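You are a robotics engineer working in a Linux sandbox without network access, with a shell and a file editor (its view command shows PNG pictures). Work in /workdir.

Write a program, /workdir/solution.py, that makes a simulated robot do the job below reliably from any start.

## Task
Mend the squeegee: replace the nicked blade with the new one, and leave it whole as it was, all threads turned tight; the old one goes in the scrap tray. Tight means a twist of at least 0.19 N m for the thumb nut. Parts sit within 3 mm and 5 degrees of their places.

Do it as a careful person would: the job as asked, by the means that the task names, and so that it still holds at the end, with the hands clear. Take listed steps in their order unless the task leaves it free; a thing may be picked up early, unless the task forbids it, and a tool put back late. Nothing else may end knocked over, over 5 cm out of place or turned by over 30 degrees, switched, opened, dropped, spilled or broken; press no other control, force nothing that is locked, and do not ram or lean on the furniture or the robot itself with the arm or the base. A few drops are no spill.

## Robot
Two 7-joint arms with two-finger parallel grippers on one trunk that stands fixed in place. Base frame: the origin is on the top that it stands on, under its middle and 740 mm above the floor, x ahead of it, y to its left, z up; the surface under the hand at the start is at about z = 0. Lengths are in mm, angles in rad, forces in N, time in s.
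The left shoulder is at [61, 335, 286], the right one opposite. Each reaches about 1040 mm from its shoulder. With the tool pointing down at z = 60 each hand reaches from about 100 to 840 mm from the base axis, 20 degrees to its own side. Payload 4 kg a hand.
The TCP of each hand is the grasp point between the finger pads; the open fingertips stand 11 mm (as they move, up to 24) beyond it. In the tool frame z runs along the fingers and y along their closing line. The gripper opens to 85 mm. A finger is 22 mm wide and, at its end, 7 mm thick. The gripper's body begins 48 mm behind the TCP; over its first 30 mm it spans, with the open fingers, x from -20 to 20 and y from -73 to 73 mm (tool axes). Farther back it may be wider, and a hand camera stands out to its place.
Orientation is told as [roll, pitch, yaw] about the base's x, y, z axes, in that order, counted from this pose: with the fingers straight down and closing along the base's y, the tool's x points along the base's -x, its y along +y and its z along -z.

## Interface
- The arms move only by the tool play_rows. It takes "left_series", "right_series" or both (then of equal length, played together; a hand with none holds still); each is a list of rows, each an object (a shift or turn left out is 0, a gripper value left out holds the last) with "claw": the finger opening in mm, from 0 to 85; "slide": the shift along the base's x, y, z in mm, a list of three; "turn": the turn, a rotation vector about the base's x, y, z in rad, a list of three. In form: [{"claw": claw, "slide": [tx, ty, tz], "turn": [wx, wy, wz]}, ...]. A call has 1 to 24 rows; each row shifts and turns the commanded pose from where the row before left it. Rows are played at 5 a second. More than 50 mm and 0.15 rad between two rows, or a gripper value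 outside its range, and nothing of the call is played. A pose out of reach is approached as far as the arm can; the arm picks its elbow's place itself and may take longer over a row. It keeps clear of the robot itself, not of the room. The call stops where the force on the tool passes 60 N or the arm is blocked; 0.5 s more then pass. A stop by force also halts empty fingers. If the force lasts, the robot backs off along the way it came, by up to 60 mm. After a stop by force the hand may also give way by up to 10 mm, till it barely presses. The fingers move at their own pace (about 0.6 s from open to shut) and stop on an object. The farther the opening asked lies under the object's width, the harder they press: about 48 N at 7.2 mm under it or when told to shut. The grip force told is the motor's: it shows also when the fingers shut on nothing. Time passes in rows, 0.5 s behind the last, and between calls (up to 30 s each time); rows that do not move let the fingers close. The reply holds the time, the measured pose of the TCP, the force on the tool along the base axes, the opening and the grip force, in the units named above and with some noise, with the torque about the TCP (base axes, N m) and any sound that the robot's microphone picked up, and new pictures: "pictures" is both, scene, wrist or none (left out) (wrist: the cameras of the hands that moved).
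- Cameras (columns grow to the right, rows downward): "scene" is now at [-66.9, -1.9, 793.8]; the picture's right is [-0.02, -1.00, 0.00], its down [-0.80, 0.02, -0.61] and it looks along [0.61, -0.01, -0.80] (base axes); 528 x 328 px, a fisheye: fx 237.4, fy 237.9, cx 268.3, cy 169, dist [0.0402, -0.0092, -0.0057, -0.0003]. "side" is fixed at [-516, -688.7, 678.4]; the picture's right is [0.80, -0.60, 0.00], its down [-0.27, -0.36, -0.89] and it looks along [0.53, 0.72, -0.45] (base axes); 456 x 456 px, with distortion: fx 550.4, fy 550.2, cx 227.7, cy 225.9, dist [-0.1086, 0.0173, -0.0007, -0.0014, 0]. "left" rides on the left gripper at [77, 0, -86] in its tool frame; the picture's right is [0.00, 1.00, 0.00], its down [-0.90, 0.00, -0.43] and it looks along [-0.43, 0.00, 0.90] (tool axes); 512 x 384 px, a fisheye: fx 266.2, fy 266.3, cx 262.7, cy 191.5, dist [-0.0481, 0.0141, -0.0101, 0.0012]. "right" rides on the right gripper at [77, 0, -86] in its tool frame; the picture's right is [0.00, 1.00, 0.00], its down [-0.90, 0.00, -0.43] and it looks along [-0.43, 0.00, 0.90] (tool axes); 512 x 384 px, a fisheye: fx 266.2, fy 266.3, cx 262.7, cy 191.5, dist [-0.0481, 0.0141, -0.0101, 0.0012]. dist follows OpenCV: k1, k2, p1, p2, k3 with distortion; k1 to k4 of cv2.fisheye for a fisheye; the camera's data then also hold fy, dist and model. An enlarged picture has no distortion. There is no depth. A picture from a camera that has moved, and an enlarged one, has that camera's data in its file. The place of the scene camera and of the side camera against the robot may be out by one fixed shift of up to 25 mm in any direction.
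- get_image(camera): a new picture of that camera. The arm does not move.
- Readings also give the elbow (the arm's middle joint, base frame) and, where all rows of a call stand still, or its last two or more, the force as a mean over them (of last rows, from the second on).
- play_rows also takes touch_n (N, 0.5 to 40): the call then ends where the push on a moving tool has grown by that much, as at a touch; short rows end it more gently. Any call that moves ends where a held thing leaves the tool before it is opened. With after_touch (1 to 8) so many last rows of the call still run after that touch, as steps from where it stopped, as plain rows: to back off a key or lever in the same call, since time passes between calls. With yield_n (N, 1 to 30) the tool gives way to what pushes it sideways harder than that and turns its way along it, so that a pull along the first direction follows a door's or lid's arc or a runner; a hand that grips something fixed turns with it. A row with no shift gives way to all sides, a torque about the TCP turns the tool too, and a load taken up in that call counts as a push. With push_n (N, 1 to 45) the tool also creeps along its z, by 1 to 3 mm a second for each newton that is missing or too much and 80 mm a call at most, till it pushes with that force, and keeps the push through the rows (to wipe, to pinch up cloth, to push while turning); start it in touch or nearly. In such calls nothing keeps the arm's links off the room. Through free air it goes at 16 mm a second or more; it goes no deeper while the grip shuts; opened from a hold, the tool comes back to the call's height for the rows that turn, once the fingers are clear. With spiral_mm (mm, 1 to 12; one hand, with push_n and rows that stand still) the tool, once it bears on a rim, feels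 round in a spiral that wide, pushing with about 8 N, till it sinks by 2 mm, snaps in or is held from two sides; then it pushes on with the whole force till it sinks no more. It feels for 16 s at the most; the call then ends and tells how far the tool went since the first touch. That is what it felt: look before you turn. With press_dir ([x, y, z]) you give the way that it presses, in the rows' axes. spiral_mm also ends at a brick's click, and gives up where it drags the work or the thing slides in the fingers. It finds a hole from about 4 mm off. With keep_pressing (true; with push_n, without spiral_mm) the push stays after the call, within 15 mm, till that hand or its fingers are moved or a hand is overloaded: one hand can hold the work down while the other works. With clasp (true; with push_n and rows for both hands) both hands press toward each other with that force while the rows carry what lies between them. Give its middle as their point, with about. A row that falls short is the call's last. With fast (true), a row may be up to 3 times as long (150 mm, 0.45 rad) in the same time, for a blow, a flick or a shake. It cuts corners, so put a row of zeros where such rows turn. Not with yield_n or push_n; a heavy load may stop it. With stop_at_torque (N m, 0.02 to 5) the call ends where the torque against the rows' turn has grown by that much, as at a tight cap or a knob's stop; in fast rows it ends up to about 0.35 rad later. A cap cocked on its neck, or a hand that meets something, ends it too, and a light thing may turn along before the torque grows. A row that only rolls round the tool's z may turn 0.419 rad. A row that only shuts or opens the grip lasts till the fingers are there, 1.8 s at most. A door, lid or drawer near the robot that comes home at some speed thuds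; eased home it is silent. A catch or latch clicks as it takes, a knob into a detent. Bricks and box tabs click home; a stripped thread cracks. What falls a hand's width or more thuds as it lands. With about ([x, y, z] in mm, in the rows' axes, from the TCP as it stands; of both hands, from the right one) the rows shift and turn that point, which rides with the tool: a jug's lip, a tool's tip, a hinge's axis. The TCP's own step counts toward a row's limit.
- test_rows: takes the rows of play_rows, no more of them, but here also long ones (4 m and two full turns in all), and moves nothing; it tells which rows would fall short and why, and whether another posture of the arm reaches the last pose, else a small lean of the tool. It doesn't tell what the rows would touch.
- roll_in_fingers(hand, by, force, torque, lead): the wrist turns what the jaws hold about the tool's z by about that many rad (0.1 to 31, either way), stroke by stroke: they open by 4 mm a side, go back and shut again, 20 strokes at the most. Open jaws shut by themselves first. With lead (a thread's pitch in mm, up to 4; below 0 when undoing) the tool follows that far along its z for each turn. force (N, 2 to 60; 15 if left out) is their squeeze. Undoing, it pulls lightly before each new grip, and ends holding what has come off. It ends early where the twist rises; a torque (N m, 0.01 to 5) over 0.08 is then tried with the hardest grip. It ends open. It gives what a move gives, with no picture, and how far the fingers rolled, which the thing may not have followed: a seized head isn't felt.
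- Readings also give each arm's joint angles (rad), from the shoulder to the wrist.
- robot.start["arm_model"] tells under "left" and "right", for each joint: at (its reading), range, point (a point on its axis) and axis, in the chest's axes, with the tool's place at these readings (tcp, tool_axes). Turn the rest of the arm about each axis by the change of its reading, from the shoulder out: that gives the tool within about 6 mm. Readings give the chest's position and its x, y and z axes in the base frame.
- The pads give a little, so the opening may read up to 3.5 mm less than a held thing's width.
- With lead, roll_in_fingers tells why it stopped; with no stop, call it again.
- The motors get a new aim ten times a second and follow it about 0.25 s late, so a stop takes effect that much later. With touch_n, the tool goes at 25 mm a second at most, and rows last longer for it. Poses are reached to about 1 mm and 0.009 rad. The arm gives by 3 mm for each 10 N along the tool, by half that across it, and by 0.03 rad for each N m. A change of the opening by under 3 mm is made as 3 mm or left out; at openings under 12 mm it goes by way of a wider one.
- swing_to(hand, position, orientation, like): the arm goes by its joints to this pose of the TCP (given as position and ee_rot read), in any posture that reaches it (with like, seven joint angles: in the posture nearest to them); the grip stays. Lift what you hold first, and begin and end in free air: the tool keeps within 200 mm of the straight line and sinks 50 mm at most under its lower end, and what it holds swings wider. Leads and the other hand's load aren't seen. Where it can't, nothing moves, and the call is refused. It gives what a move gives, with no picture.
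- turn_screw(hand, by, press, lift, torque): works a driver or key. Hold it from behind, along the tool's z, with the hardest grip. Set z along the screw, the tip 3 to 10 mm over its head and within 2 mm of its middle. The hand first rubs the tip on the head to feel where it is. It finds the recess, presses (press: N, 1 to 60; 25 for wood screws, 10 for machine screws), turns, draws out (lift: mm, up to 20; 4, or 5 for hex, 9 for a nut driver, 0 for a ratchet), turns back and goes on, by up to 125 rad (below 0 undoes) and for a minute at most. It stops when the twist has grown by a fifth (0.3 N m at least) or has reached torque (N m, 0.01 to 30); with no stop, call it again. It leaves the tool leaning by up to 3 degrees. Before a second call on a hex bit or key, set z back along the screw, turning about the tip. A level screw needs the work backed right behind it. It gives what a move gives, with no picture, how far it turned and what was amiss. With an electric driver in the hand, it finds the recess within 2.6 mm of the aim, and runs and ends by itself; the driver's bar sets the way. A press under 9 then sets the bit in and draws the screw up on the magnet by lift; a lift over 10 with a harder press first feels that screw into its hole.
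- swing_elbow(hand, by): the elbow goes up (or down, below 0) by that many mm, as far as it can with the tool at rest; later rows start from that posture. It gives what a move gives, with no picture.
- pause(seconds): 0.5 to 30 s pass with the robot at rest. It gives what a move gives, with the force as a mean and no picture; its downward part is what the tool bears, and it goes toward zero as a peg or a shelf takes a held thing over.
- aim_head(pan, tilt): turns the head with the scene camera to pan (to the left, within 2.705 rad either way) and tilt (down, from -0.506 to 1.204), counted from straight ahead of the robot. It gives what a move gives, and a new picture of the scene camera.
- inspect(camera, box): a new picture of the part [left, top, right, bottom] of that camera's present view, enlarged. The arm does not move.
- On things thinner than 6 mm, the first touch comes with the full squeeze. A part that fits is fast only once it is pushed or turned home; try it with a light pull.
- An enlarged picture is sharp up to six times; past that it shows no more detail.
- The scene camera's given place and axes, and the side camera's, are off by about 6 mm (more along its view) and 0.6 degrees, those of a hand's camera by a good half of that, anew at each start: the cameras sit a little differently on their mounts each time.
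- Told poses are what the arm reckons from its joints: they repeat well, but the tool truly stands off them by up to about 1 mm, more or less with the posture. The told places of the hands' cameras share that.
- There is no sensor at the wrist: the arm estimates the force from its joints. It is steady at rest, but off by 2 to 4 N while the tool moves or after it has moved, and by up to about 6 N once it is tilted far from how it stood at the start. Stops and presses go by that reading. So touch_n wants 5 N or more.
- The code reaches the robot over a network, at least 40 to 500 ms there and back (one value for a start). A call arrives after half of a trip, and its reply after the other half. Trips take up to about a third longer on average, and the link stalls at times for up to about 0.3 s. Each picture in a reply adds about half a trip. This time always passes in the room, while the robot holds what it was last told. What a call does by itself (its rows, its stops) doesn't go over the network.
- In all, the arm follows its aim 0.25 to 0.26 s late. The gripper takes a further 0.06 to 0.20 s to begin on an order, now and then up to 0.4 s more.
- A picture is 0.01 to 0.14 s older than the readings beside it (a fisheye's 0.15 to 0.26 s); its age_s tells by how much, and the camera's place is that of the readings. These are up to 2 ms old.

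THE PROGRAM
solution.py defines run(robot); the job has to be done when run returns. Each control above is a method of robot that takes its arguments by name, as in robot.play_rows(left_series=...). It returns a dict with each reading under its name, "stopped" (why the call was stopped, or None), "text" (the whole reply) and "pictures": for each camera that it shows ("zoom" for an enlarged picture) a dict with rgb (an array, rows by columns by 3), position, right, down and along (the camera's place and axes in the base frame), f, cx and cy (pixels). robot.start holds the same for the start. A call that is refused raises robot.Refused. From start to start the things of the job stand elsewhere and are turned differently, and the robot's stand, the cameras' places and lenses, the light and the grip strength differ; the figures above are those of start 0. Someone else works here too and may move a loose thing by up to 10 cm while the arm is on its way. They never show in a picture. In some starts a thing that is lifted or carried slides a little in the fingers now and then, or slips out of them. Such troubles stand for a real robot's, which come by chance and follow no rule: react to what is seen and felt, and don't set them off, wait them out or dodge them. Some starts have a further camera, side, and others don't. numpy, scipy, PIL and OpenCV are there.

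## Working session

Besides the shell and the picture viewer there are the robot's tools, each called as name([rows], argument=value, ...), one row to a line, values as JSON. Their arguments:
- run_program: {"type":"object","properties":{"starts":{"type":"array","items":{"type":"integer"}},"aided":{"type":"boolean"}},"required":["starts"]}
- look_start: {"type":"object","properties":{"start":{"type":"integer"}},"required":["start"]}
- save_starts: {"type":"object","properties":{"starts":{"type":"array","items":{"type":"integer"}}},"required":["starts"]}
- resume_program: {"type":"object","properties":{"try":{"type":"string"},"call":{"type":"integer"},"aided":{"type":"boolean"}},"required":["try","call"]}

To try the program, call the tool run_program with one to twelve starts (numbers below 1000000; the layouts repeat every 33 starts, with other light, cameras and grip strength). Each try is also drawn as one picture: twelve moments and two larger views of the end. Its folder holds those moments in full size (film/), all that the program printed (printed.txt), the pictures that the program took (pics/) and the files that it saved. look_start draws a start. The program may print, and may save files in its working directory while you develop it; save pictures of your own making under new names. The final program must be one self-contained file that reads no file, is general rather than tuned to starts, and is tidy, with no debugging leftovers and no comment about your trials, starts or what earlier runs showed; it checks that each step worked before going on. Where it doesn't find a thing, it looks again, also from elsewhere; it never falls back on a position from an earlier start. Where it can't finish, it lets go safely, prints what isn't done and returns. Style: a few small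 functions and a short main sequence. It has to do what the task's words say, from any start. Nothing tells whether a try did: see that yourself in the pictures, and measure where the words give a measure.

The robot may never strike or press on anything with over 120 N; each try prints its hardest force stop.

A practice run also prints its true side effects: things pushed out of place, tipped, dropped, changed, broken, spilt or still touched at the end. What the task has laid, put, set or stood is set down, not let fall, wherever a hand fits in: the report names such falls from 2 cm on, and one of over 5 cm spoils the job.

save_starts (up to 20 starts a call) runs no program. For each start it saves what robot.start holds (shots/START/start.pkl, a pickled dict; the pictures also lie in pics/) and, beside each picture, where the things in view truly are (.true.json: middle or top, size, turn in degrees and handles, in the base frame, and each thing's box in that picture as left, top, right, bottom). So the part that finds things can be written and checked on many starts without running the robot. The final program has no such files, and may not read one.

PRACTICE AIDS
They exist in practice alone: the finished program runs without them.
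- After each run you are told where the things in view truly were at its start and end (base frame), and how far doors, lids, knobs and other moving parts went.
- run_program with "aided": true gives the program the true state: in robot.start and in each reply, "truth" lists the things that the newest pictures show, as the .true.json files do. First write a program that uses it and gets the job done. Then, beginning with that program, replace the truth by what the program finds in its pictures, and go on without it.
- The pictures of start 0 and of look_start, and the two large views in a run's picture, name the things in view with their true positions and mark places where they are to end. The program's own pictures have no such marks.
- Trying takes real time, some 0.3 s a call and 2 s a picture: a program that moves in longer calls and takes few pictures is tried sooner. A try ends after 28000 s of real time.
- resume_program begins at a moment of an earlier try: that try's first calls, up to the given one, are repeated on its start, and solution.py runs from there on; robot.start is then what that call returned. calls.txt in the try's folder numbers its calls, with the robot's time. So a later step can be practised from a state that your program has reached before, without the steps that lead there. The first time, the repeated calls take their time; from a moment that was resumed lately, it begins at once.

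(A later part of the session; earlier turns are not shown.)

```bash
cd /workdir/dev; wc -l *.py; cat p1_vision.py
```

```text
   73 base.py
   34 e1.py
   24 e10.py
   27 e2.py
   28 e3.py
   31 e4.py
   18 e5.py
   18 e6.py
   10 e7.py
   18 e8.py
   22 e9.py
    8 mont.py
  364 p1_vision.py
  175 p2_hand.py
  286 p3_job.py
   68 p9_debug.py
   29 vt.py
 1233 total
"""Mend a screen-printing squeegee: swap its nicked blade for the new one.

Lengths are in mm and angles in rad; a pose is a 4 x 4 matrix in the base frame.
A part's frame lies in its underside, midway between its two holes, with y along
its length and x toward the back of the handle. A hand's frame lies at the TCP,
with z up toward the wrist, y along the closing line and x toward its camera.
"""
from contextlib import suppress
from dataclasses import dataclass, field

import cv2
import numpy as np
from scipy.interpolate import interp1d
from scipy.optimize import least_squares
from scipy.spatial.transform import Rotation

STUDS = (-62.0, 62.0)       # where the studs stand along the handle
STUD_TOP = 37.3
LEDGE, BAR_SEAT, NUT_SEAT = 12.0, 21.0, 29.0    # undersides of the mounted parts
THREAD = 6.0                # engaged length; the pitch is 1 mm
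TRAY_FLOOR = 4.0
SHOULDER = (61.0, 335.0, 286.0)     # the left one
CARRY = 46.0                # the height of a carried part's underside
TURNING = 57.0              # the height of the TCP while it turns a nut
TIGHT = 0.26                # N m, as a mean of noisy readings; the job asks for 0.19
LEANS = (0, -0.15, 0.15, -0.3, 0.3, -0.45, 0.42, -0.6)     # of a hand about its closing line
MIDDLE, CELL = (280.0, 0.0), 4.0                            # of the map of the table
GREEN, GREY, BLACK, WOOD, ORANGE = (-3, -0.2), (-0.15, 0.17), (-0.2, 0.2), (0.17, 3), (0.3, 3)    # log(red / green)
# The freedoms of a fitted pose: x, y, z, roll, pitch, yaw.
FLAT, UPRIGHT, GRIPPED, LOOSE = (1, 1, 0, 0, 0, 1), (1, 1, 1, 0, 0, 0), (1, 1, 1, 1, 0, 1), (1, 1, 1, 1, 1, 1)


class Trouble(Exception):
    """A step did not work out."""


# ---------------------------------------------------------------- geometry

def frame(x=0.0, y=0.0, z=0.0, roll=0.0, pitch=0.0, yaw=0.0):
    pose = np.eye(4)
    pose[:3, :3] = Rotation.from_euler("xyz", [roll, pitch, yaw]).as_matrix()
    pose[:3, 3] = x, y, z
    return pose


def wrap(angle):
    return (angle + np.pi) % (2 * np.pi) - np.pi


def numbers(pose, near_yaw=0.0):
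    """x, y, z, roll, pitch and yaw of a pose, with the yaw unwound toward near_yaw."""
    roll, pitch, yaw = Rotation.from_matrix(pose[:3, :3]).as_euler("xyz")
    return np.array([*pose[:3, 3], roll, pitch, near_yaw + wrap(yaw - near_yaw)])


def apply(pose, points):
    return np.asarray(points, float) @ pose[:3, :3].T + pose[:3, 3]


def relative(origin, pose):
    return np.linalg.inv(origin) @ pose


def level(pose, z):
    """The pose laid flat at height z."""
    return frame(*pose[:2, 3], z, yaw=numbers(pose)[5])


def raised(pose, by):
    return frame(z=by) @ pose


def distance(pose, other):
    return np.linalg.norm(pose[:3, 3] - other[:3, 3])


def unit(vectors):
    return vectors / (np.linalg.norm(vectors, axis=-1, keepdims=True) + 1e-12)


# ---------------------------------------------------------------- the parts
# An outline samples upright walls: x, y, outward normal, foot z, top z, edge radius.

def wall(start, end, foot, top, radius=0.0):
    along = np.subtract(end, start)
    points = np.linspace(start, end, int(np.hypot(*along) / 6) + 12)[1:-1]
    return np.array([[*p, *unit(along[::-1] * [1, -1]), foot, top, radius] for p in points])


def box(front, back, half, foot, top):
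    corners = [(front, -half), (back, -half), (back, half), (front, half)]
    return np.vstack([wall(corners[i - 1], corners[i], foot, top) for i in range(4)])


def ring(y, radius, foot, top, count=24):
    angles = np.linspace(0, 2 * np.pi, count, endpoint=False)
    return np.array([[radius * c, y + radius * s, c, s, foot, top, 0]
                     for c, s in zip(np.cos(angles), np.sin(angles))])


@dataclass(eq=False)
class Part:
    name: str
    front: float
    back: float
    length: float
    height: float
    colour: tuple
    walls: np.ndarray
    free: tuple
    seat: np.ndarray = None     # its place on the handle
    pose: np.ndarray = None     # where it was last seen or put
    load: list = field(default_factory=list)    # what is mounted on it, from the bottom up

    @property
    def width(self):
        return self.back - self.front

    @property
    def round(self):
        return self.width == self.length

    @property
    def middle(self):
        return frame((self.front + self.back) / 2)

    @property
    def half_turn(self):
        return frame(self.front + self.back, yaw=np.pi)

    @property
    def face(self):
        """The uppermost plate of its load, or the part itself."""
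        return [self, *(part for part in self.load if not part.round)][-1]

    @property
    def outline(self):
        outline = self.walls
        for part in self.load:
            x, y, z = part.seat[:3, 3]
            uncovered = ~part.covers(outline[:, :2] - (x, y), 1)
            outline = np.vstack([outline[uncovered], part.walls + (x, y, 0, 0, z, z, 0)])
        return outline

    def covers(self, points, margin):
        """Which points, given in the part's frame, lie over or under it."""
        x, y = points[..., 0], points[..., 1]
        return (x > self.front - margin) & (x < self.back + margin) & (abs(y) < self.length / 2 + margin)


def plate(name, front, height, colour, seat):
    foot = height if colour == GREY else 0     # bright metal mirrors its ground: only its top edges show
    walls = [box(front, 15, 110, foot, height), *(ring(y, 3.7, height, height) for y in STUDS)]
    return Part(name, front, 15, 220, height, colour, np.vstack(walls), LOOSE, frame(z=seat))


def thumb_nut(name, stud):
    return Part(name, -13, 13, 26, 15, BLACK, ring(0, 12.7, 5.9, 15.1, 97), UPRIGHT, frame(0, stud, NUT_SEAT))


def wooden_handle():
    walls = [wall((70.5, -104), (70.5, 104), 16.8, 16.8, 15.5), wall((-19.2, 110), (-19.2, -110), 1, 11),
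             wall((42, -110.4), (72, -110.4), 2, 29), wall((72, 110.4), (42, 110.4), 2, 29),
             wall((-19, -110.4), (15, -110.4), 1, 11), wall((15, 110.4), (-19, 110.4), 1, 11),
             *(ring(y, 2.6, LEDGE, 36.5) for y in STUDS)]
    return Part("handle", -19, 85, 220, 15, WOOD, np.vstack(walls), FLAT)


def scrap_tray():
    return Part("scrap tray", -55, 55, 264, 30, GREY, box(-54.5, 54.5, 132, 30, 30), FLAT)


# ---------------------------------------------------------------- seeing

class View:
    """A picture with its camera, and with the hand that carries the camera, if any."""

    def __init__(self, picture, mount=np.eye(4), hand=None, gap=0.0):
        self.picture, self.mount, self.hand, self.gap = picture, mount, hand, gap
        self.screens = []       # parts that hide what is under them
        self.fisheye = picture.get("model") == "fisheye"
        self.blur = 0.7 if self.fisheye else 1.5
        self.image = np.log(cv2.GaussianBlur(np.float32(picture["rgb"]), (0, 0), self.blur) + 20)

    @property
    def eye(self):
        told = np.column_stack([self.picture[name] for name in ("right", "down", "along", "position")])
        return np.vstack([told, (0, 0, 0, 1)]) @ self.mount

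    def project(self, points, remount=np.eye(4)):
        camera = self.picture
        x, y, z = np.moveaxis(apply(np.linalg.inv(self.eye @ remount), points), -1, 0)
        scale = 1 / np.maximum(z, 1)
        if self.fisheye:
            off_axis = np.hypot(x, y) + 1e-9
            angle = np.arctan2(off_axis, z).clip(max=1.5)
            scale = angle * np.polyval([*camera["dist"][::-1], 1], angle ** 2) / off_axis
        return np.stack([camera["cx"] + camera["f"] * x * scale,
                         camera["cy"] + camera.get("fy", camera["f"]) * y * scale], -1)

    def shows(self, points):
        """Which points lie in the picture and are not hidden by the gripper."""
        pixels = self.project(points)
        shown = ((pixels > 2) & (pixels < np.array(self.image.shape[1::-1]) - 3)).all(-1)
        shown &= unit(points - self.eye[:3, 3]) @ self.eye[:3, 2] > 0.5
        for screen in self.screens:
            eye, spots = (apply(np.linalg.inv(screen.pose), each) for each in (self.eye[:3, 3], points))
            for z in (0, screen.height):
                shown &= ~screen.covers(eye + (spots - eye) * (z - eye[2]) / (spots - eye)[..., 2:], 1.5)
        if self.hand is None:
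            return shown
        eye = relative(self.hand, self.eye)[:3, 3]
        rays = apply(np.linalg.inv(self.hand), points) - eye
        for face in (12, -12):
            share = (face - eye[0]) / np.minimum(rays[..., 0], -1e-6)
            y, z = abs(eye[1] + share * rays[..., 1]), eye[2] + share * rays[..., 2]
            finger = (y > self.gap / 2 - 1) & (z > -25) & ((y < self.gap / 2 + 14) | (z > 5))
            shown &= ~((share < 1) & (finger | (z > 44)))
        return shown

    def sample(self, pixels):
        return cv2.remap(self.image, np.float32(pixels), None, cv2.INTER_LINEAR,
                         borderMode=cv2.BORDER_REPLICATE)

    def from_above(self, centre, half, z, cell):
        """The plane at height z as a map (axis 0 is x): its points, colours and what of it is shown."""
        steps = np.arange(-(half // cell), half // cell + 1) * cell
        points = np.stack(np.meshgrid(centre[0] + steps, centre[1] + steps, z, indexing="ij"), -1)[:, :, 0]
        in_reach = (points[..., 0] > 0) & (points[..., 0] < 620)
        return points, self.sample(self.project(points)), self.shows(points) & in_reach


def silhouette(outline, eye):
    """Where the walls end as seen from eye: the points and the outward way at each."""
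    normals = np.c_[outline[:, 2:4], np.zeros(len(outline))]
    facing = ((eye[:2] - outline[:, :2]) * outline[:, 2:4]).sum(1) > outline[:, 6]
    points = np.c_[outline[:, :2], np.where(facing, outline[:, 4], outline[:, 5])]
    outward = unit(np.cross(np.cross([0, 0, 1], normals), eye - points))
    return points + outward * outline[:, 6:], outward


def find_edges(view, outline, pose, reach):
    """Seek a clear edge within reach of each point of the outline that the view shows.

    Gives the points that have one, the normals of the planes through those edges and the eye
    (in the camera's frame), and how many points are shown.
    """
    points, outward = silhouette(outline, relative(pose, view.eye)[:3, 3])
    shown = view.shows(apply(pose, points))
    offsets = np.arange(-reach, reach + 0.01, 0.05)
    pixels = view.project(apply(pose, points[:, None] + outward[:, None] * offsets[:, None]))
    profiles = cv2.GaussianBlur(np.exp(view.sample(pixels)), (9, 1), 2)
    slopes = np.gradient(profiles, axis=1) / profiles.mean((1, 2), keepdims=True)
    contrast = np.linalg.norm(slopes - 0.5 * slopes.mean(-1, keepdims=True), axis=-1)
    contrast *= view.blur / (np.linalg.norm(np.gradient(pixels, axis=1), axis=-1) + 1e-6)
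    peaks = (contrast >= cv2.dilate(contrast, np.ones((1, 3)))) & (contrast > 0.012)
    best = (contrast * peaks * np.exp(-(offsets / reach) ** 2)).argmax(1)
    to_camera = relative(view.eye, pose)
    rays = unit(apply(to_camera, points + outward * offsets[best, None]))
    normals = outward @ to_camera[:3, :3].T
    normals = unit(normals - rays * (normals * rays).sum(1, keepdims=True))
    found = shown & peaks.any(1)
    return points[found], normals[found], shown.sum()


def misfits(view, edges, pose, remount=np.eye(4)):
    points, normals, _ = edges
    return (apply(relative(view.eye @ remount, pose), points) * normals).sum(1)


def agreement(view, outline, pose):
    """The share of the outline that lies on edges of the picture."""
    edges = find_edges(view, outline, pose, 2)
    tolerance = max(0.5, 0.7 * distance(view.eye, pose) / view.picture["f"])
    return (abs(misfits(view, edges, pose)) < tolerance).sum() / max(edges[2], len(outline) / 4)


def fit(views, outline, pose, free=FLAT, reaches=(6, 3, 1.5), calibrate=False):
    """Fit an outline to the views: its pose and its agreement. With calibrate, correct their mounts too."""
    scale = np.tile([1, 1, 1, 0.01, 0.01, 0.01], 2) * np.r_[free, [calibrate] * 6]

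    def residuals(change):
        shift, remount = (frame(*half) for half in (change * scale).reshape(2, 6))
        return np.concatenate([change / 20, *(misfits(*pair, pose @ shift, remount) for pair in pairs)])

    for reach in reaches:
        pairs = [(view, find_edges(view, outline, pose, reach)) for view in views]
        change = least_squares(residuals, np.zeros(12), loss="cauchy", f_scale=reach / 5, xtol=1e-3).x * scale
        pose = pose @ frame(*change[:6])
        for view in views:
            view.mount = view.mount @ frame(*change[6:])
    return pose, np.mean([agreement(view, outline, pose) for view in views])


def confirm(view, part, free=FLAT):
    """Refine the pose of a part that should be about where it is thought to be."""
    pose, agreed = fit([view], part.outline, part.pose, free)
    if agreed < 0.5:
        raise Trouble(f"the {part.name} is not where it should be")
    part.pose = pose


def tint(image, colour):
    redness = image[..., 0] - image[..., 1]
    return (redness > colour[0]) & (redness < colour[1])


def spot_rectangle(view, part, centre, half, z, cell=2.5):
    """The likeliest place of an oblong part that lies at height z, by edges and colour: score and pose."""
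    points, image, shown = view.from_above(centre, half, z + part.height, cell)
    shown = cv2.erode(np.uint8(shown), np.ones((3, 3)))
    slopes = np.stack(np.gradient(image, axis=(0, 1)), -1) * shown[..., None, None]
    tinted = np.float32(tint(image, part.colour) * shown)
    wide, long, mid = round(part.width / 2 / cell), round(part.length / 2 / cell), len(image) // 2
    best = (0.0, frame(*centre))
    for yaw in np.radians(np.arange(-90, 90, 2.0)):
        axes = frame(yaw=yaw)[:2, :2]
        across, along = np.moveaxis(np.linalg.norm(slopes @ np.float32(axes), axis=2), -1, 0)
        turn = cv2.getRotationMatrix2D((mid, mid), -np.degrees(yaw), 1)
        layers = cv2.warpAffine(cv2.merge([across - along, along - across, tinted]), turn, tinted.shape)
        edges = layers[..., :2].clip(0)
        edges = cv2.dilate(edges / (edges + 0.06), np.ones((2, 2)))
        sides, ends = cv2.blur(edges[..., 0], (2 * long, 1)), cv2.blur(edges[..., 1], (1, 2 * wide))
        score = np.roll(sides, wide, 0) * np.roll(sides, -wide, 0)
        score *= (np.roll(ends, long, 1) + np.roll(ends, -long, 1)) / 2
        score = np.cbrt(score) * cv2.blur(layers[..., 2], (2 * long - 1, 2 * wide - 1))
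        if score.max() > best[0]:
            offset = (np.array(np.unravel_index(score.argmax(), score.shape)) - mid) * cell
            best = (score.max(), frame(*centre[:2], z, yaw=yaw) @ frame(*offset) @ np.linalg.inv(part.middle))
    return best


def spot_disc(view, part, centre, half, z, cell=2.5):
    """The likeliest place of a black round part that lies at height z: score and pose."""
    points, image, shown = view.from_above(centre, half, z + 0.7 * part.height, cell)
    light = cv2.GaussianBlur(image.max(-1), (0, 0), 0.8) * shown

    def around(radius):
        steps = np.round(ring(0, radius / cell, 0, 0, 12)[:, :2]).astype(int)
        return np.sort([np.roll(light, step, (0, 1)) for step in steps], axis=0)

    darker = around(part.width / 2 + 7)[2] - around(part.width / 2 - 4)[-2]
    score = np.tanh(2 * darker) * cv2.erode(np.uint8(shown & tint(image, part.colour)), np.ones((5, 5)))
    score *= 1 - np.linalg.norm(points[..., :2] - centre[:2], axis=-1) / 700
    return score.max(), frame(*points.reshape(-1, 3)[score.argmax(), :2], z)


def spot(view, part, centre, half, cell=2.5):
    """The likeliest place of any part around centre: score and pose. It may be the wrong way round."""
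    if part.round:
        return spot_disc(view, part, centre, half, 0, cell)
    if part.load:
        score, pose = spot_rectangle(view, part.face, centre, half, part.face.seat[2, 3], cell)
        return score, level(pose, 0)
    heights = (0,) if part.free == FLAT else (0, 12, 26)
    return max((spot_rectangle(view, part, centre, half, z, cell) for z in heights), key=lambda found: found[0])


def clutter(image):
    """Where a map of the table shows anything but its bare top."""
    slope = np.linalg.norm(np.gradient(image.mean(-1), axis=(0, 1)), axis=0)
    quarter = len(image) * 3 // 8
    unlike = image - np.median(image[quarter:-quarter, quarter:-quarter], axis=(0, 1))
    return (slope > 0.035) | (np.ptp(unlike, axis=-1) > 0.15)
```

```bash
cd /workdir/dev; cat p2_hand.py p3_job.py; cat mk.sh
```

```text
# ---------------------------------------------------------------- the hands

def fingertip(gap):
    """How far the fingertips stand beyond the TCP at this opening."""
    return np.sqrt(57.15 ** 2 - (gap / 2 - 6.2) ** 2) - 33.15


class Hand:
    """One arm with its gripper and its camera."""

    def __init__(self, robot, side):
        self.robot, self.side, self.reply = robot, side, robot.start
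        self.sign = 1 if side == "left" else -1
        self.rest = frame(340, 740 * self.sign, 330, yaw=self.sign)
        self.aim = self.pose            # the commanded pose, which is steadier than the measured one
        self.mount = None               # the correction of the camera's place, once it is measured
        self.held = self.grip = None    # the part in the fingers, and the hand's pose on it

    def read(self, name):
        return self.reply[f"{self.side}_{name}"]

    @property
    def pose(self):
        return frame(*self.read("position"), *self.read("ee_rot")) @ frame(yaw=np.pi)

    def wrist(self, pose):
        """From the shoulder to the wrist."""
        return apply(pose, (0, 0, 310)) - np.multiply(SHOULDER, (1, self.sign, 1))

    def bearing(self, pose):
        """The yaw at which the last joint is in the middle of its range."""
        return np.arctan2(*self.wrist(pose)[1::-1])

    def yaw(self, pose):
        return numbers(pose, self.bearing(pose))[5]

    def into_reach(self, pose, margin=0):
        """The pose shifted level so that the wrist is neither too near the shoulder nor too far."""
        *outward, height = self.wrist(pose)
        near, far = np.sqrt((np.array([250 + margin, 722 - margin]) ** 2 - height ** 2).clip(190 ** 2))
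        radius = np.hypot(*outward)
        return frame(*np.multiply(outward, radius.clip(near, far) / radius - 1)) @ pose

    def strain(self, pose):
        """How awkward a pose is; from 1 on it is out of reach."""
        twist = self.yaw(pose) - self.bearing(pose)
        return distance(self.into_reach(pose, 45), pose) / 40 + (twist / 3) ** 6

    def rows(self, start, pose, step, turn):
        """Rows from start to pose, straight as far as the reach allows, and the numbers of their end."""
        stations = np.linspace(start, numbers(pose, self.bearing(pose)), 30)
        for station in stations[1:-1]:
            station[:3] = self.into_reach(frame(*station))[:3, 3]
        lengths = np.linalg.norm(np.diff(stations, axis=0).reshape(-1, 2, 3), axis=2)
        progress = np.r_[0, np.cumsum((lengths / (step, turn)).max(1) + 1e-6)]
        marks = np.linspace(0, progress[-1], int(progress[-1]) + 2)
        poses = [frame(*station) for station in interp1d(progress, stations, axis=0)(marks)]
        return [{"slide": list(b[:3, 3] - a[:3, 3]),
                 "turn": list(Rotation.from_matrix(b[:3, :3] @ a[:3, :3].T).as_rotvec())}
                for a, b in zip(poses, poses[1:])], stations[-1]

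    @property
    def place(self):
        """The numbers of the aim, with the yaw unwound as the last joint is."""
        return numbers(self.aim, self.bearing(self.aim) - self.sign * self.read("joint angles")[6])

    def track(self, rows):
        """Move the aim along with the rows; where the hand has not followed, the aim is at the hand."""
        for row in rows:
            self.aim[:3, 3] += row.get("slide", 0)
            self.aim[:3, :3] = Rotation.from_rotvec(row.get("turn", (0, 0, 0))).as_matrix() @ self.aim[:3, :3]
        lag = numbers(self.pose, self.place[5]) - self.place
        self.aim = frame(*self.place + lag * np.where(abs(lag) > np.repeat([2, 0.02], 3), 1, 0.25))

    def play(self, rows, **options):
        """Play any number of rows; tells why they were stopped, if they were."""
        for first in range(0, len(rows), 24):
            self.reply = self.robot.play_rows(**{f"{self.side}_series": rows[first:first + 24]}, **options)
            self.track(rows[first:first + 24])
            if self.held and abs(self.read("finger_gap") - self.held.width) > 4:
                part, self.held = self.held, None
                part.pose = level(self.pose @ np.linalg.inv(self.grip), 0)
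                raise Trouble(f"the {part.name} is not in the fingers")
            if self.reply["stopped"]:
                return self.reply["stopped"]

    def go(self, pose, step=45, claw=None, within=6):
        """Move through free air."""
        rows, _ = self.rows(self.place, pose, step, 0.14)
        if claw is not None:
            rows[0]["claw"] = claw
        stopped = self.play(rows)
        if stopped or distance(self.pose, pose) > within:
            raise Trouble(f"the {self.side} hand did not get there: {stopped or 'out of reach'}")

    def feel(self, pose):
        """Move slowly until a touch; tells how far above the pose that was."""
        self.play(self.rows(self.place, pose, 2.2, 0.05)[0], touch_n=7)
        return self.pose[2, 3] - pose[2, 3]

    def reaches(self, *poses):
        """Whether the arm can pass through these poses without meeting the robot itself."""
        rows, place = [], self.place
        for pose in poses:
            leg, place = self.rows(place, pose, 110, 0.8)
            rows += leg
        try:
            return "every row is in reach" in self.robot.test_rows(**{f"{self.side}_series": rows})["text"]
        except self.robot.Refused:
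            return False

    def look(self):
        """A picture at rest. A held part is measured in it, since it may have slid."""
        self.reply = self.robot.pause(seconds=0.5)
        picture = self.robot.get_image(camera=self.side)["pictures"][self.side]
        view = View(picture, np.eye(4) if self.mount is None else self.mount, self.pose, self.read("finger_gap"))
        if part := self.held:
            part.pose = self.pose @ np.linalg.inv(self.grip)
            confirm(view, part, np.minimum(part.free, FLAT if part.round else GRIPPED))
            self.grip, view.screens = relative(part.pose, self.pose), [part]
        return view

    def look_down(self, pose, height, yaw=0.0, aside=0.0):
        """Open the fingers and take a picture from above the pose, or from as near as the arm gets."""
        above = frame(*pose[:2, 3], height)
        stance = self.into_reach(above @ frame(yaw=self.bearing(above) + yaw) @ frame(-15, aside), 15)
        self.go(stance, claw=85, within=150)
        return self.look()

    def rise(self, to=110):
        if self.pose[2, 3] < to - 25:
            self.go(raised(self.aim, to - self.aim[2, 3]), 20, within=np.inf)

    def pick(self, part, grip):
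        """Take the part and lift it straight up to the carrying height."""
        self.go(raised(part.pose @ grip, 55), claw=part.width + 10)
        confirm(self.look(), part)
        self.go(raised(part.pose @ grip, 20), 15)
        if self.feel(part.pose @ grip) > 3:
            raise Trouble(f"something is in the fingers' way at the {part.name}")
        self.held, self.grip = part, relative(part.pose, self.pose)
        self.play([{"claw": part.width - 15}, {}])
        self.lift()

    def lower(self, goal):
        """Bring the held part down on the goal; tells how far above it the part has landed."""
        self.go(level(goal, CARRY) @ self.grip, 15)
        return self.feel(raised(goal @ self.grip, -5)) - 5

    def lift(self):
        underside = (self.aim @ np.linalg.inv(self.grip))[2, 3]
        self.go(raised(self.aim, max(CARRY - underside, 3)), 4)

    def release(self):
        part, self.held = self.held, None
        part.pose = self.pose @ np.linalg.inv(self.grip)
        self.play([{"claw": part.width + 10}])
        self.rise()

    def let_go(self):
        """Open the fingers while taking back any push, so that they do not spring down."""
        self.play([{"claw": min(85, self.read("finger_gap") + 11), "slide": [0, 0, 4]}, {}, {}])

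    def park(self):
        """Go to rest at the side, and bring the elbow back to its plain posture."""
        self.rise(200)
        self.go(self.rest, within=np.inf)
        if abs(self.read("joint angles")[2]) > 1:
            told = numbers(self.rest @ frame(yaw=np.pi)).tolist()
            with suppress(self.robot.Refused):
                self.reply = self.robot.swing_to(hand=self.side, position=told[:3], orientation=told[3:],
                                                 like=[-self.sign, 0.3, 0, 1.4, 0, 1.4, 0])
                self.aim = self.pose


# ---------------------------------------------------------------- the work

class Bench:
    """The hands and the things on the table. One hand works while the other rests."""

    def __init__(self, robot):
        self.robot = robot
        self.hands = [Hand(robot, "left"), Hand(robot, "right")]
        self.hand = self.hands[0]
        self.handle, self.tray = wooden_handle(), scrap_tray()
        self.old_blade = plate("nicked blade", -41, 9, ORANGE, LEDGE)
        self.new_blade = plate("new blade", -41, 9, GREEN, LEDGE)
        self.bar = plate("clamp bar", -15, 8, GREY, BAR_SEAT)
        self.nuts = [thumb_nut("first nut", STUDS[0]), thumb_nut("second nut", STUDS[1])]
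        self.handle.load = [self.old_blade, self.bar, *self.nuts]
        self.parts = [self.handle, self.tray, self.new_blade, *self.handle.load]
        self.table = self.clutter = None

    def use(self, hand):
        if hand is not self.hand:
            self.hand.park()
            self.hand = hand
        return hand

    def effort(self, hand, *poses):
        return max(hand.strain(pose) for pose in poses) + 0.15 * (hand is not self.hand)

    def hand_for(self, pose):
        low = frame(*pose[:2, 3], TURNING)
        return min(self.hands, key=lambda hand: self.effort(hand, low @ frame(yaw=hand.bearing(low))))

    # ------------------------------------------------------------ finding

    def overview(self):
        self.hand.park()
        return View(self.robot.aim_head(pan=0, tilt=1.15)["pictures"]["scene"])

    def guesses(self, part):
        """Where to look for a part: its last place, where the head sees it, then all over the table."""
        yield part.pose
        yield spot(self.overview(), part, MIDDLE, 720, CELL)[1]
        grid = [frame(x, y) for x in (200, 360) for y in (-480, -240, 0, 240, 480)]
        yield from sorted(grid, key=lambda place: distance(place, part.pose))

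    def locate(self, part, hand=None):
        for guess in self.guesses(part):
            view = self.use(hand or self.hand_for(guess)).look_down(guess, 250)
            score, pose = spot(view, part, guess[:2, 3], part.length / 2 + 140)
            if score > 0.3 and self.measure(part, pose):
                return
        raise Trouble(f"the {part.name} is nowhere to be seen")

    def measure(self, part, pose):
        """Fit the part to close views, which also calibrate a camera that is new to the work."""
        hand, calibrate = self.hand, self.hand.mount is None
        stances = [(-2.2, -50), (-0.8, 0), (0.8, 0), (2.2, 50)] if calibrate else [(-0.8, 0), (0.8, 0)]
        views = [hand.look_down(pose @ part.face.middle, 90 + part.length / 4, *stance) for stance in stances]
        free, former = np.minimum(part.free, GRIPPED), part.pose[:3, 0] * (not calibrate)
        fits = [fit(views, part.outline, way, free, (10, 6, 3, 1.5), calibrate)
                for way in (pose, pose @ part.face.half_turn)]
        pose, _ = max(fits, key=lambda found: found[1] + 0.04 * found[0][:3, 0] @ former)
        pose, agreed = fit(views, part.outline, pose, free, (3, 1.5), calibrate)
        if agreed > 0.55:
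            part.pose = pose if pose[2, 2] < np.cos(0.02) else level(pose, pose[2, 3])
            hand.mount = views[0].mount
        return agreed > 0.55

    def survey(self):
        """Find the things, calibrate the hands' cameras and map the bare table."""
        for hand in self.hands:
            hand.rise(345)
            hand.park()
        head, things = self.overview(), (self.handle, self.tray, self.new_blade)
        for part in things:
            part.pose = spot(head, part, MIDDLE, 720, CELL)[1]
        glimpses = np.array([(part.pose @ part.face.middle)[:3, 3] for part in things])
        for hand in self.hands:
            self.locate(self.handle, hand)
        self.locate(self.tray)
        self.locate(self.new_blade)
        errors = glimpses - [(part.pose @ part.face.middle)[:3, 3] for part in things]
        points, image, _ = head.from_above(MIDDLE, 640, 0, CELL)
        self.table, self.clutter = points - np.median(errors, axis=0).clip(-35, 35) * (1, 1, 0), clutter(image)

    def free_places(self, part):
        """Poses on the bare table with room for the part and the fingers, the handiest first."""
        x, y, _ = np.moveaxis(self.table, -1, 0)
        taken = self.clutter | (np.hypot(x - SHOULDER[0], abs(y) - SHOULDER[1]) < 110)
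        for other in self.parts:
            if other is not self.hand.held and other not in self.handle.load:
                taken |= other.covers(apply(np.linalg.inv(other.pose), self.table), 22 * (other is self.handle) + 5)
        room = cv2.distanceTransform(np.uint8(~taken), cv2.DIST_L2, 5) * CELL
        remote = np.linalg.norm(self.table - self.handle.pose[:3, 3], axis=-1) + abs(y) / 2
        remote += 10 * abs(x - x.clip(140, 440))
        places = []
        for turn in (0,) if part.round else np.linspace(-1.5, 1.5, 11):
            heading = frame(yaw=numbers(self.handle.pose if part.round else part.pose)[5] + turn)
            spine = np.outer(np.linspace(-0.5, 0.5, 9), heading[:2, 1]) * (part.length - part.width)
            least = np.min([np.roll(room, step, (0, 1)) for step in np.round(spine / CELL).astype(int)], axis=0)
            cost = (remote + 50 * abs(turn) + 15 * (part.width / 2 + 40 - least).clip(0))[::4, ::4].ravel()
            places += [(cost[i], frame(*self.table[::4, ::4].reshape(-1, 3)[i]) @ heading) for i in cost.argsort()[:40]]
        return [pose @ np.linalg.inv(part.middle) for _, pose in sorted(places, key=lambda place: place[0])[:80]]

    # ------------------------------------------------------------ carrying

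    def take(self, part, goals):
        """Pick the part up with a grip that serves one of the goals too; gives that goal, or None."""
        grips = [(abs(lean), part.middle @ frame(z=1.5 + 11 * abs(np.sin(lean)), pitch=lean, yaw=yaw)
                  @ frame(z=fingertip(part.width))) for yaw in (-np.pi / 2, np.pi / 2) for lean in LEANS]
        plans = [(self.effort(hand, part.pose @ grip, goal @ grip), lean + rank / 50, hand, grip, goal)
                 for hand in self.hands for lean, grip in grips if hand.strain(part.pose @ grip) < 1
                 for rank, goal in enumerate(goals)]
        plans = sorted((plan for plan in plans if plan[0] < 1.1), key=lambda plan: plan[0] + plan[1]
                       + abs(plan[2].yaw(plan[4] @ plan[3]) - plan[2].yaw(part.pose @ plan[3])) ** 2 / 8)
        for _, _, hand, grip, goal in plans[:40]:
            way = [level(part.pose, CARRY), part.pose, level(part.pose, CARRY), level(goal, CARRY), goal]
            if self.use(hand).reaches(*(pose @ grip for pose in way)):
                hand.pick(part, grip)
                return goal

    def set_down(self, goals, tolerance=4):
        """Release the held part on the first of the goals that it goes right down on."""
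        hand, name = self.hand, self.hand.held.name
        for goal in goals:
            if hand.lower(goal) < tolerance:
                return hand.release()
            hand.lift()
            hand.look()
        raise Trouble(f"the {name} does not go down to its place")

    def set_aside(self, part):
        goal = self.take(part, self.free_places(part))
        if goal is None:
            raise Trouble(f"the {part.name} is out of reach")
        self.came_off(part)
        self.set_down([goal])

    def came_off(self, part):
        if part in self.handle.load:
            self.handle.load.remove(part)
            confirm(self.hand.look(), self.handle)

    def bring(self, part, host, seats):
        """Put the part on one of its seats on the host, by way of the table where no one grip serves."""
        while (goal := self.take(part, [host.pose @ seat for seat in seats])) is None:
            self.set_aside(part)
            self.locate(part)
        seat, hand = relative(host.pose, goal), self.hand
        self.came_off(part)
        beside = level(goal, CARRY) @ frame(-40 * (host is self.handle), -seat[1, 3]) @ hand.grip
        hand.go(hand.into_reach(beside, 10), 15, within=40)
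        confirm(hand.look(), host)
        around = [frame(), *(frame(*point[:2]) for point in ring(0, 1.3, 0, 0, 4))]
        self.set_down([host.pose @ seat @ shift for shift in around], 1.5 if part.round else 4)

    # ------------------------------------------------------------ screwing

    def standoff(self, nut):
        """How far the nut stands over its seat."""
        self.use(self.hand_for(nut.pose))
        if not self.measure(nut, nut.pose):
            raise Trouble(f"the {nut.name} is not on its stud")
        return nut.pose[2, 3] - NUT_SEAT

    def straddle(self, nut, yaw):
        """Bring the open fingers down round a nut on its stud."""
        over = frame(*nut.pose[:2, 3], TURNING)
        stance = over @ frame(yaw=self.hand.bearing(over) + yaw)
        self.hand.go(raised(stance, 22), claw=36)
        if self.hand.feel(stance) > 3:
            raise Trouble(f"something is in the fingers' way at the {nut.name}")
        return stance

    def run_nut(self, nut, turns, claw):
        """Turn a nut stroke by stroke, pressing down so that the squeegee does not turn along."""
        hand, strokes = self.hand, int(abs(turns) / 0.7) + 1
        sweep = turns * 2 * np.pi / strokes
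        stance = self.straddle(nut, -sweep / 2)
        rows = [{"claw": claw}, *[{"turn": [0, 0, sweep / 11]}] * 11,
                {"claw": 36}, *[{"turn": [0, 0, -sweep / 11]}] * 11]
        for _ in range(strokes):
            if stopped := hand.play(rows, push_n=11, stop_at_torque=0.9):
                raise Trouble(f"the {nut.name} does not turn: {stopped}")
            if distance(hand.pose, stance) > 1.5:
                hand.go(stance)
        hand.rise()

    def twist(self, stance):
        """Give the nut a short turn with the hardest grip; tells the torque that it took."""
        hand = self.hand
        hand.play([{"claw": 10}, {}, {"turn": [0, 0, -0.2]}], push_n=15)
        gripped, loaded = hand.read("finger_gap") > 20, hand.read("wrist_torque")[2]
        hand.let_go()
        unloaded = hand.read("wrist_torque")[2]
        hand.go(stance)
        return (loaded - unloaded) * gripped

    def unscrew(self, nut):
        self.run_nut(nut, THREAD + 0.7 - self.standoff(nut), claw=10)
        if self.standoff(nut) < THREAD - 0.7:
            raise Trouble(f"the {nut.name} is still on its thread")

    def tighten(self, nut):
        """Run the nut down with a light grip, which slips once it is home, then twist it tight."""
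        self.run_nut(nut, -self.standoff(nut) - 0.5, claw=20)
        if self.standoff(nut) > 0.7:
            raise Trouble(f"the {nut.name} is not down on the bar")
        stance, torques = self.straddle(nut, 0), []
        while len(torques) < 4 or np.mean(torques[-4:]) < TIGHT:
            if len(torques) == 12:
                raise Trouble(f"the {nut.name} does not get tight")
            torques.append(self.twist(stance))
        self.hand.rise()
        print(f"The {nut.name} is tight at {np.mean(torques[-4:]):.2f} N m.")

    # ------------------------------------------------------------ the steps

    def find(self, part):
        if part in self.handle.load:
            self.locate(self.handle)
            part.pose = self.handle.pose @ part.seat
        else:
            self.locate(part)

    def take_off(self, part):
        self.find(part)
        if part.round and part in self.handle.load:
            self.unscrew(part)
        self.set_aside(part)

    def scrap(self, part):
        self.locate(self.tray)
        self.find(part)
        seat = raised(np.linalg.inv(part.middle), TRAY_FLOOR)
        self.bring(part, self.tray, [seat, seat @ part.half_turn])

    def mount(self, part):
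        if part not in self.handle.load:
            self.locate(self.handle)
            self.locate(part)
            seat = raised(part.seat, THREAD * part.round)
            self.bring(part, self.handle, [seat] if part is self.new_blade else [seat, seat @ part.half_turn])
            self.handle.load.append(part)
        if part.round:
            self.tighten(part)

    def recover(self):
        """Empty the hand without dropping anything, and take it out of the way."""
        hand = self.hand
        with suppress(Trouble):
            if hand.held:
                hand.lift()
                hand.held.pose = hand.pose @ np.linalg.inv(hand.grip)
                places = [place for place in self.free_places(hand.held) if hand.strain(place @ hand.grip) < 1]
                hand.lower([*places, level(hand.held.pose, 0)][0])
        with suppress(Trouble):
            if hand.held:
                hand.feel(level(hand.pose @ np.linalg.inv(hand.grip), -2) @ hand.grip)
                hand.release()
            hand.let_go()
            hand.park()

    def attempt(self, step, *parts):
        for _ in range(3):
            try:
                step(*parts)
                return True
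            except Trouble as trouble:
                print(f"{trouble}; trying again")
                self.recover()
        return False


def run(robot):
    bench = Bench(robot)
    steps = [(bench.survey,),
             *((bench.take_off, part) for part in (*bench.nuts, bench.bar)),
             (bench.scrap, bench.old_blade),
             *((bench.mount, part) for part in (bench.new_blade, bench.bar, *bench.nuts))]
    while steps and bench.attempt(*steps[0]):
        steps.pop(0)
    bench.hand.park()
    for step, *parts in steps:
        print("Not done:", step.__name__.replace("_", " "), *(part.name for part in parts))
#!/bin/sh
cd /workdir; cat dev/p1_vision.py dev/p2_hand.py dev/p3_job.py "$@" > solution.py; python3 -m py_compile solution.py
```

```bash
cd /workdir/dev; cat p9_debug.py vt.py
```

```text
# ================= practice only =================
import pickle, traceback, time as _time
np.set_printoptions(precision=1, suppress=True, linewidth=220)
_LOG=open('log.txt','w'); _S={'n':0,'t':0,'truth':{},'calls':0}
def _N(p):
    n=numbers(p); n[3:]=np.degrees(n[3:]); return '['+' '.join('%.1f'%v for v in n)+']'
def _fmt(a):
    if isinstance(a,Part): return a.name
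    if isinstance(a,Hand): return a.side
    if isinstance(a,View): return getattr(a,'tag','view')
    if isinstance(a,np.ndarray): return _N(a) if a.shape==(4,4) else ('' if a.size>6 else str(a))
    if isinstance(a,(list,tuple)): return '('+','.join(_fmt(x) for x in a)+')' if len(a)<=4 else ''
    if isinstance(a,(float,np.floating)): return '%.2f'%a
    return getattr(a,'__name__',str(a))
def log(*a): print('%4d %6.1f'%(_S['calls'],_S['t']),*a,file=_LOG,flush=True)
def _trace(owner,name,before=False):
    f=getattr(owner,name) if owner else globals()[name]
    def g(*a,**k):
        args=' '.join(_fmt(x) for x in a if not isinstance(x,Bench))
        if before: log('>>',name,args)
        t=_time.process_time()
        try: r=f(*a,**k)
        except Trouble as e:
            if not getattr(e,'seen',0): log('!!! TROUBLE',name,e); e.seen=1
            raise
        t=_time.process_time()-t
        if not before: log('  ',name,args,'->',_fmt(r),'(%.1fs)'%t if t>1.5 else '')
        return r
    g.__name__=name; g.__doc__=f.__doc__
    setattr(owner,name,g) if owner else globals().__setitem__(name,g)
for _n in('fit','spot'): _trace(None,_n)
for _n in('feel','reaches','lower'): _trace(Hand,_n)
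for _n in('pick','release','park'): _trace(Hand,_n,True)
for _n,_f in list(vars(Bench).items()):
    if callable(_f) and _n[0]!='_' and _n not in('use','effort','hand_for','guesses','plans'): _trace(Bench,_n,_n not in('standoff','take','measure','free_places','twist'))
_vi=View.__init__
def _view(s,*a,**k):
    _vi(s,*a,**k); _S['n']+=1; s.tag='v%03d'%_S['n']
    p=dict(s.picture); p.update(hand=s.hand,gap=s.gap,mount=s.mount); pickle.dump(p,open(s.tag+'.pkl','wb'))
View.__init__=_view
class _Robot:
    def __init__(s,r): s.r=r; s.start=r.start; s.Refused=r.Refused; s.note(r.start)
    def note(s,rep):
        _S['t']=rep.get('time',_S['t']); ch=[]
        for t in rep.get('truth') or []:
            if 'centre' in t and t['name'] in('squeegee handle','clamp bar','thumb nut','nicked blade','new blade','blade rest','scrap tray','leaflet'):
                d='%s %d,%d,%d y%d t%d'%(t['name'],*t['centre'],t['yaw']+90,t['tilt']); h=_S['truth'].setdefault(t['name'],[])
                if d not in h[-(6 if 'nut' in d else 1):]: h.append(d); ch.append(d)
        if ch: log('      TRUE','; '.join(ch))
    def __getattr__(s,name):
        f=getattr(s.r,name)
        def g(**k):
            rep=f(**k); _S['calls']+=1; _S['t']=rep.get('time',_S['t'])
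            if name=='play_rows':
                h=_S['h']='left' if 'left_series' in k else 'right'; o={a:b for a,b in k.items() if 'series' not in a}
                log('        .',h[0],len(k[h+'_series']),o or '',rep[h+'_position'],rep[h+'_ee_rot'],'F',rep[h+'_force'],'Tz',rep[h+'_wrist_torque'][2],'gap',rep[h+'_finger_gap'],rep[h+'_grasp_force'],'j',np.array(rep[h+'_joint angles'])[[0,1,2,6]],rep['stopped'] or '')
            if name=='swing_to': log('   swing',rep[k['hand']+'_position'],rep[k['hand']+'_joint angles'])
            if name=='pause' and 'h' in _S and rep[_S['h']+'_finger_gap']<28: log('        pause F',rep[_S['h']+'_force'],'T',rep[_S['h']+'_wrist_torque'])
            x={a:b for a,b in rep.items() if a not in s.start and a!='truth' and 'mean' not in a and not any(w in a for w in('every row','joints allow','taken','stopped in'))}
            if x: log('      EXTRA',name,str(x)[:330])
            s.note(rep); return rep
        return g
_run=run
def run(robot):
    try: (globals().get('experiment') or _run)(_Robot(robot))
    except Exception: traceback.print_exc(file=_LOG); _LOG.flush(); raise
import sys,pickle,json,glob,time; sys.path.insert(0,'/workdir/dev')
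from p1_vision import *
np.set_printoptions(precision=2,suppress=True,linewidth=200)
def load(f,mount=np.eye(4),gap=85):
    p=pickle.load(open(f,'rb'))
    if 'tool' not in p: return View(p,p.get('mount',mount) if mount is None or 'mount' in p else mount,p['hand'],p['gap'])
    pos,rot=p['tool']
    return View(p,mount,frame(*pos,*rot)@frame(yaw=np.pi),gap)
def truth(s):
    T={}
    for f in glob.glob(f'/workdir/shots/{s%33}/pics/*.true.json'):
        for t in json.load(open(f))['things']:
            if 'centre' in t: T[t['name']]=frame(*t['centre'][:2],t['foot_top_z'][0],yaw=np.radians(t['yaw']+90))
    return T
def draw(view,items,k=2):
    im=cv2.resize(view.picture['rgb'][:,:,::-1],None,fx=k,fy=k,interpolation=cv2.INTER_CUBIC)
    for outline,pose in items:
        P,_=silhouette(outline,relative(pose,view.eye)[:3,3]); P=apply(pose,P)
        for q,s in zip(view.project(P),view.shows(P)):
            cv2.circle(im,tuple((((q+.5)*k-.5)*16).round().clip(-1e6,1e6).astype(int).tolist()),16,(0,0,255) if s else (255,100,0),-1,cv2.LINE_AA,4)
    return im
def N(p):
    n=numbers(p); n[3:]=np.degrees(n[3:]); return n

handle=wooden_handle(); old=plate('nicked blade',-41,9,ORANGE,12); new=plate('new blade',-41,9,GREEN,12); bar=plate('clamp bar',-15,8,GREY,21); tray=scrap_tray(); nuts=[thumb_nut('a',-62),thumb_nut('b',62)]
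handle.load=[old,bar,*nuts]; whole=handle.outline
def calib(d,side,T):
    vs=[load(f'{d}/{side}_c{i}.pkl') for i in range(4)]
    p,q=fit(vs,whole,level(T['clamp bar'],0),FLAT,(10,6,3,1.5),True); return vs,p,q
```

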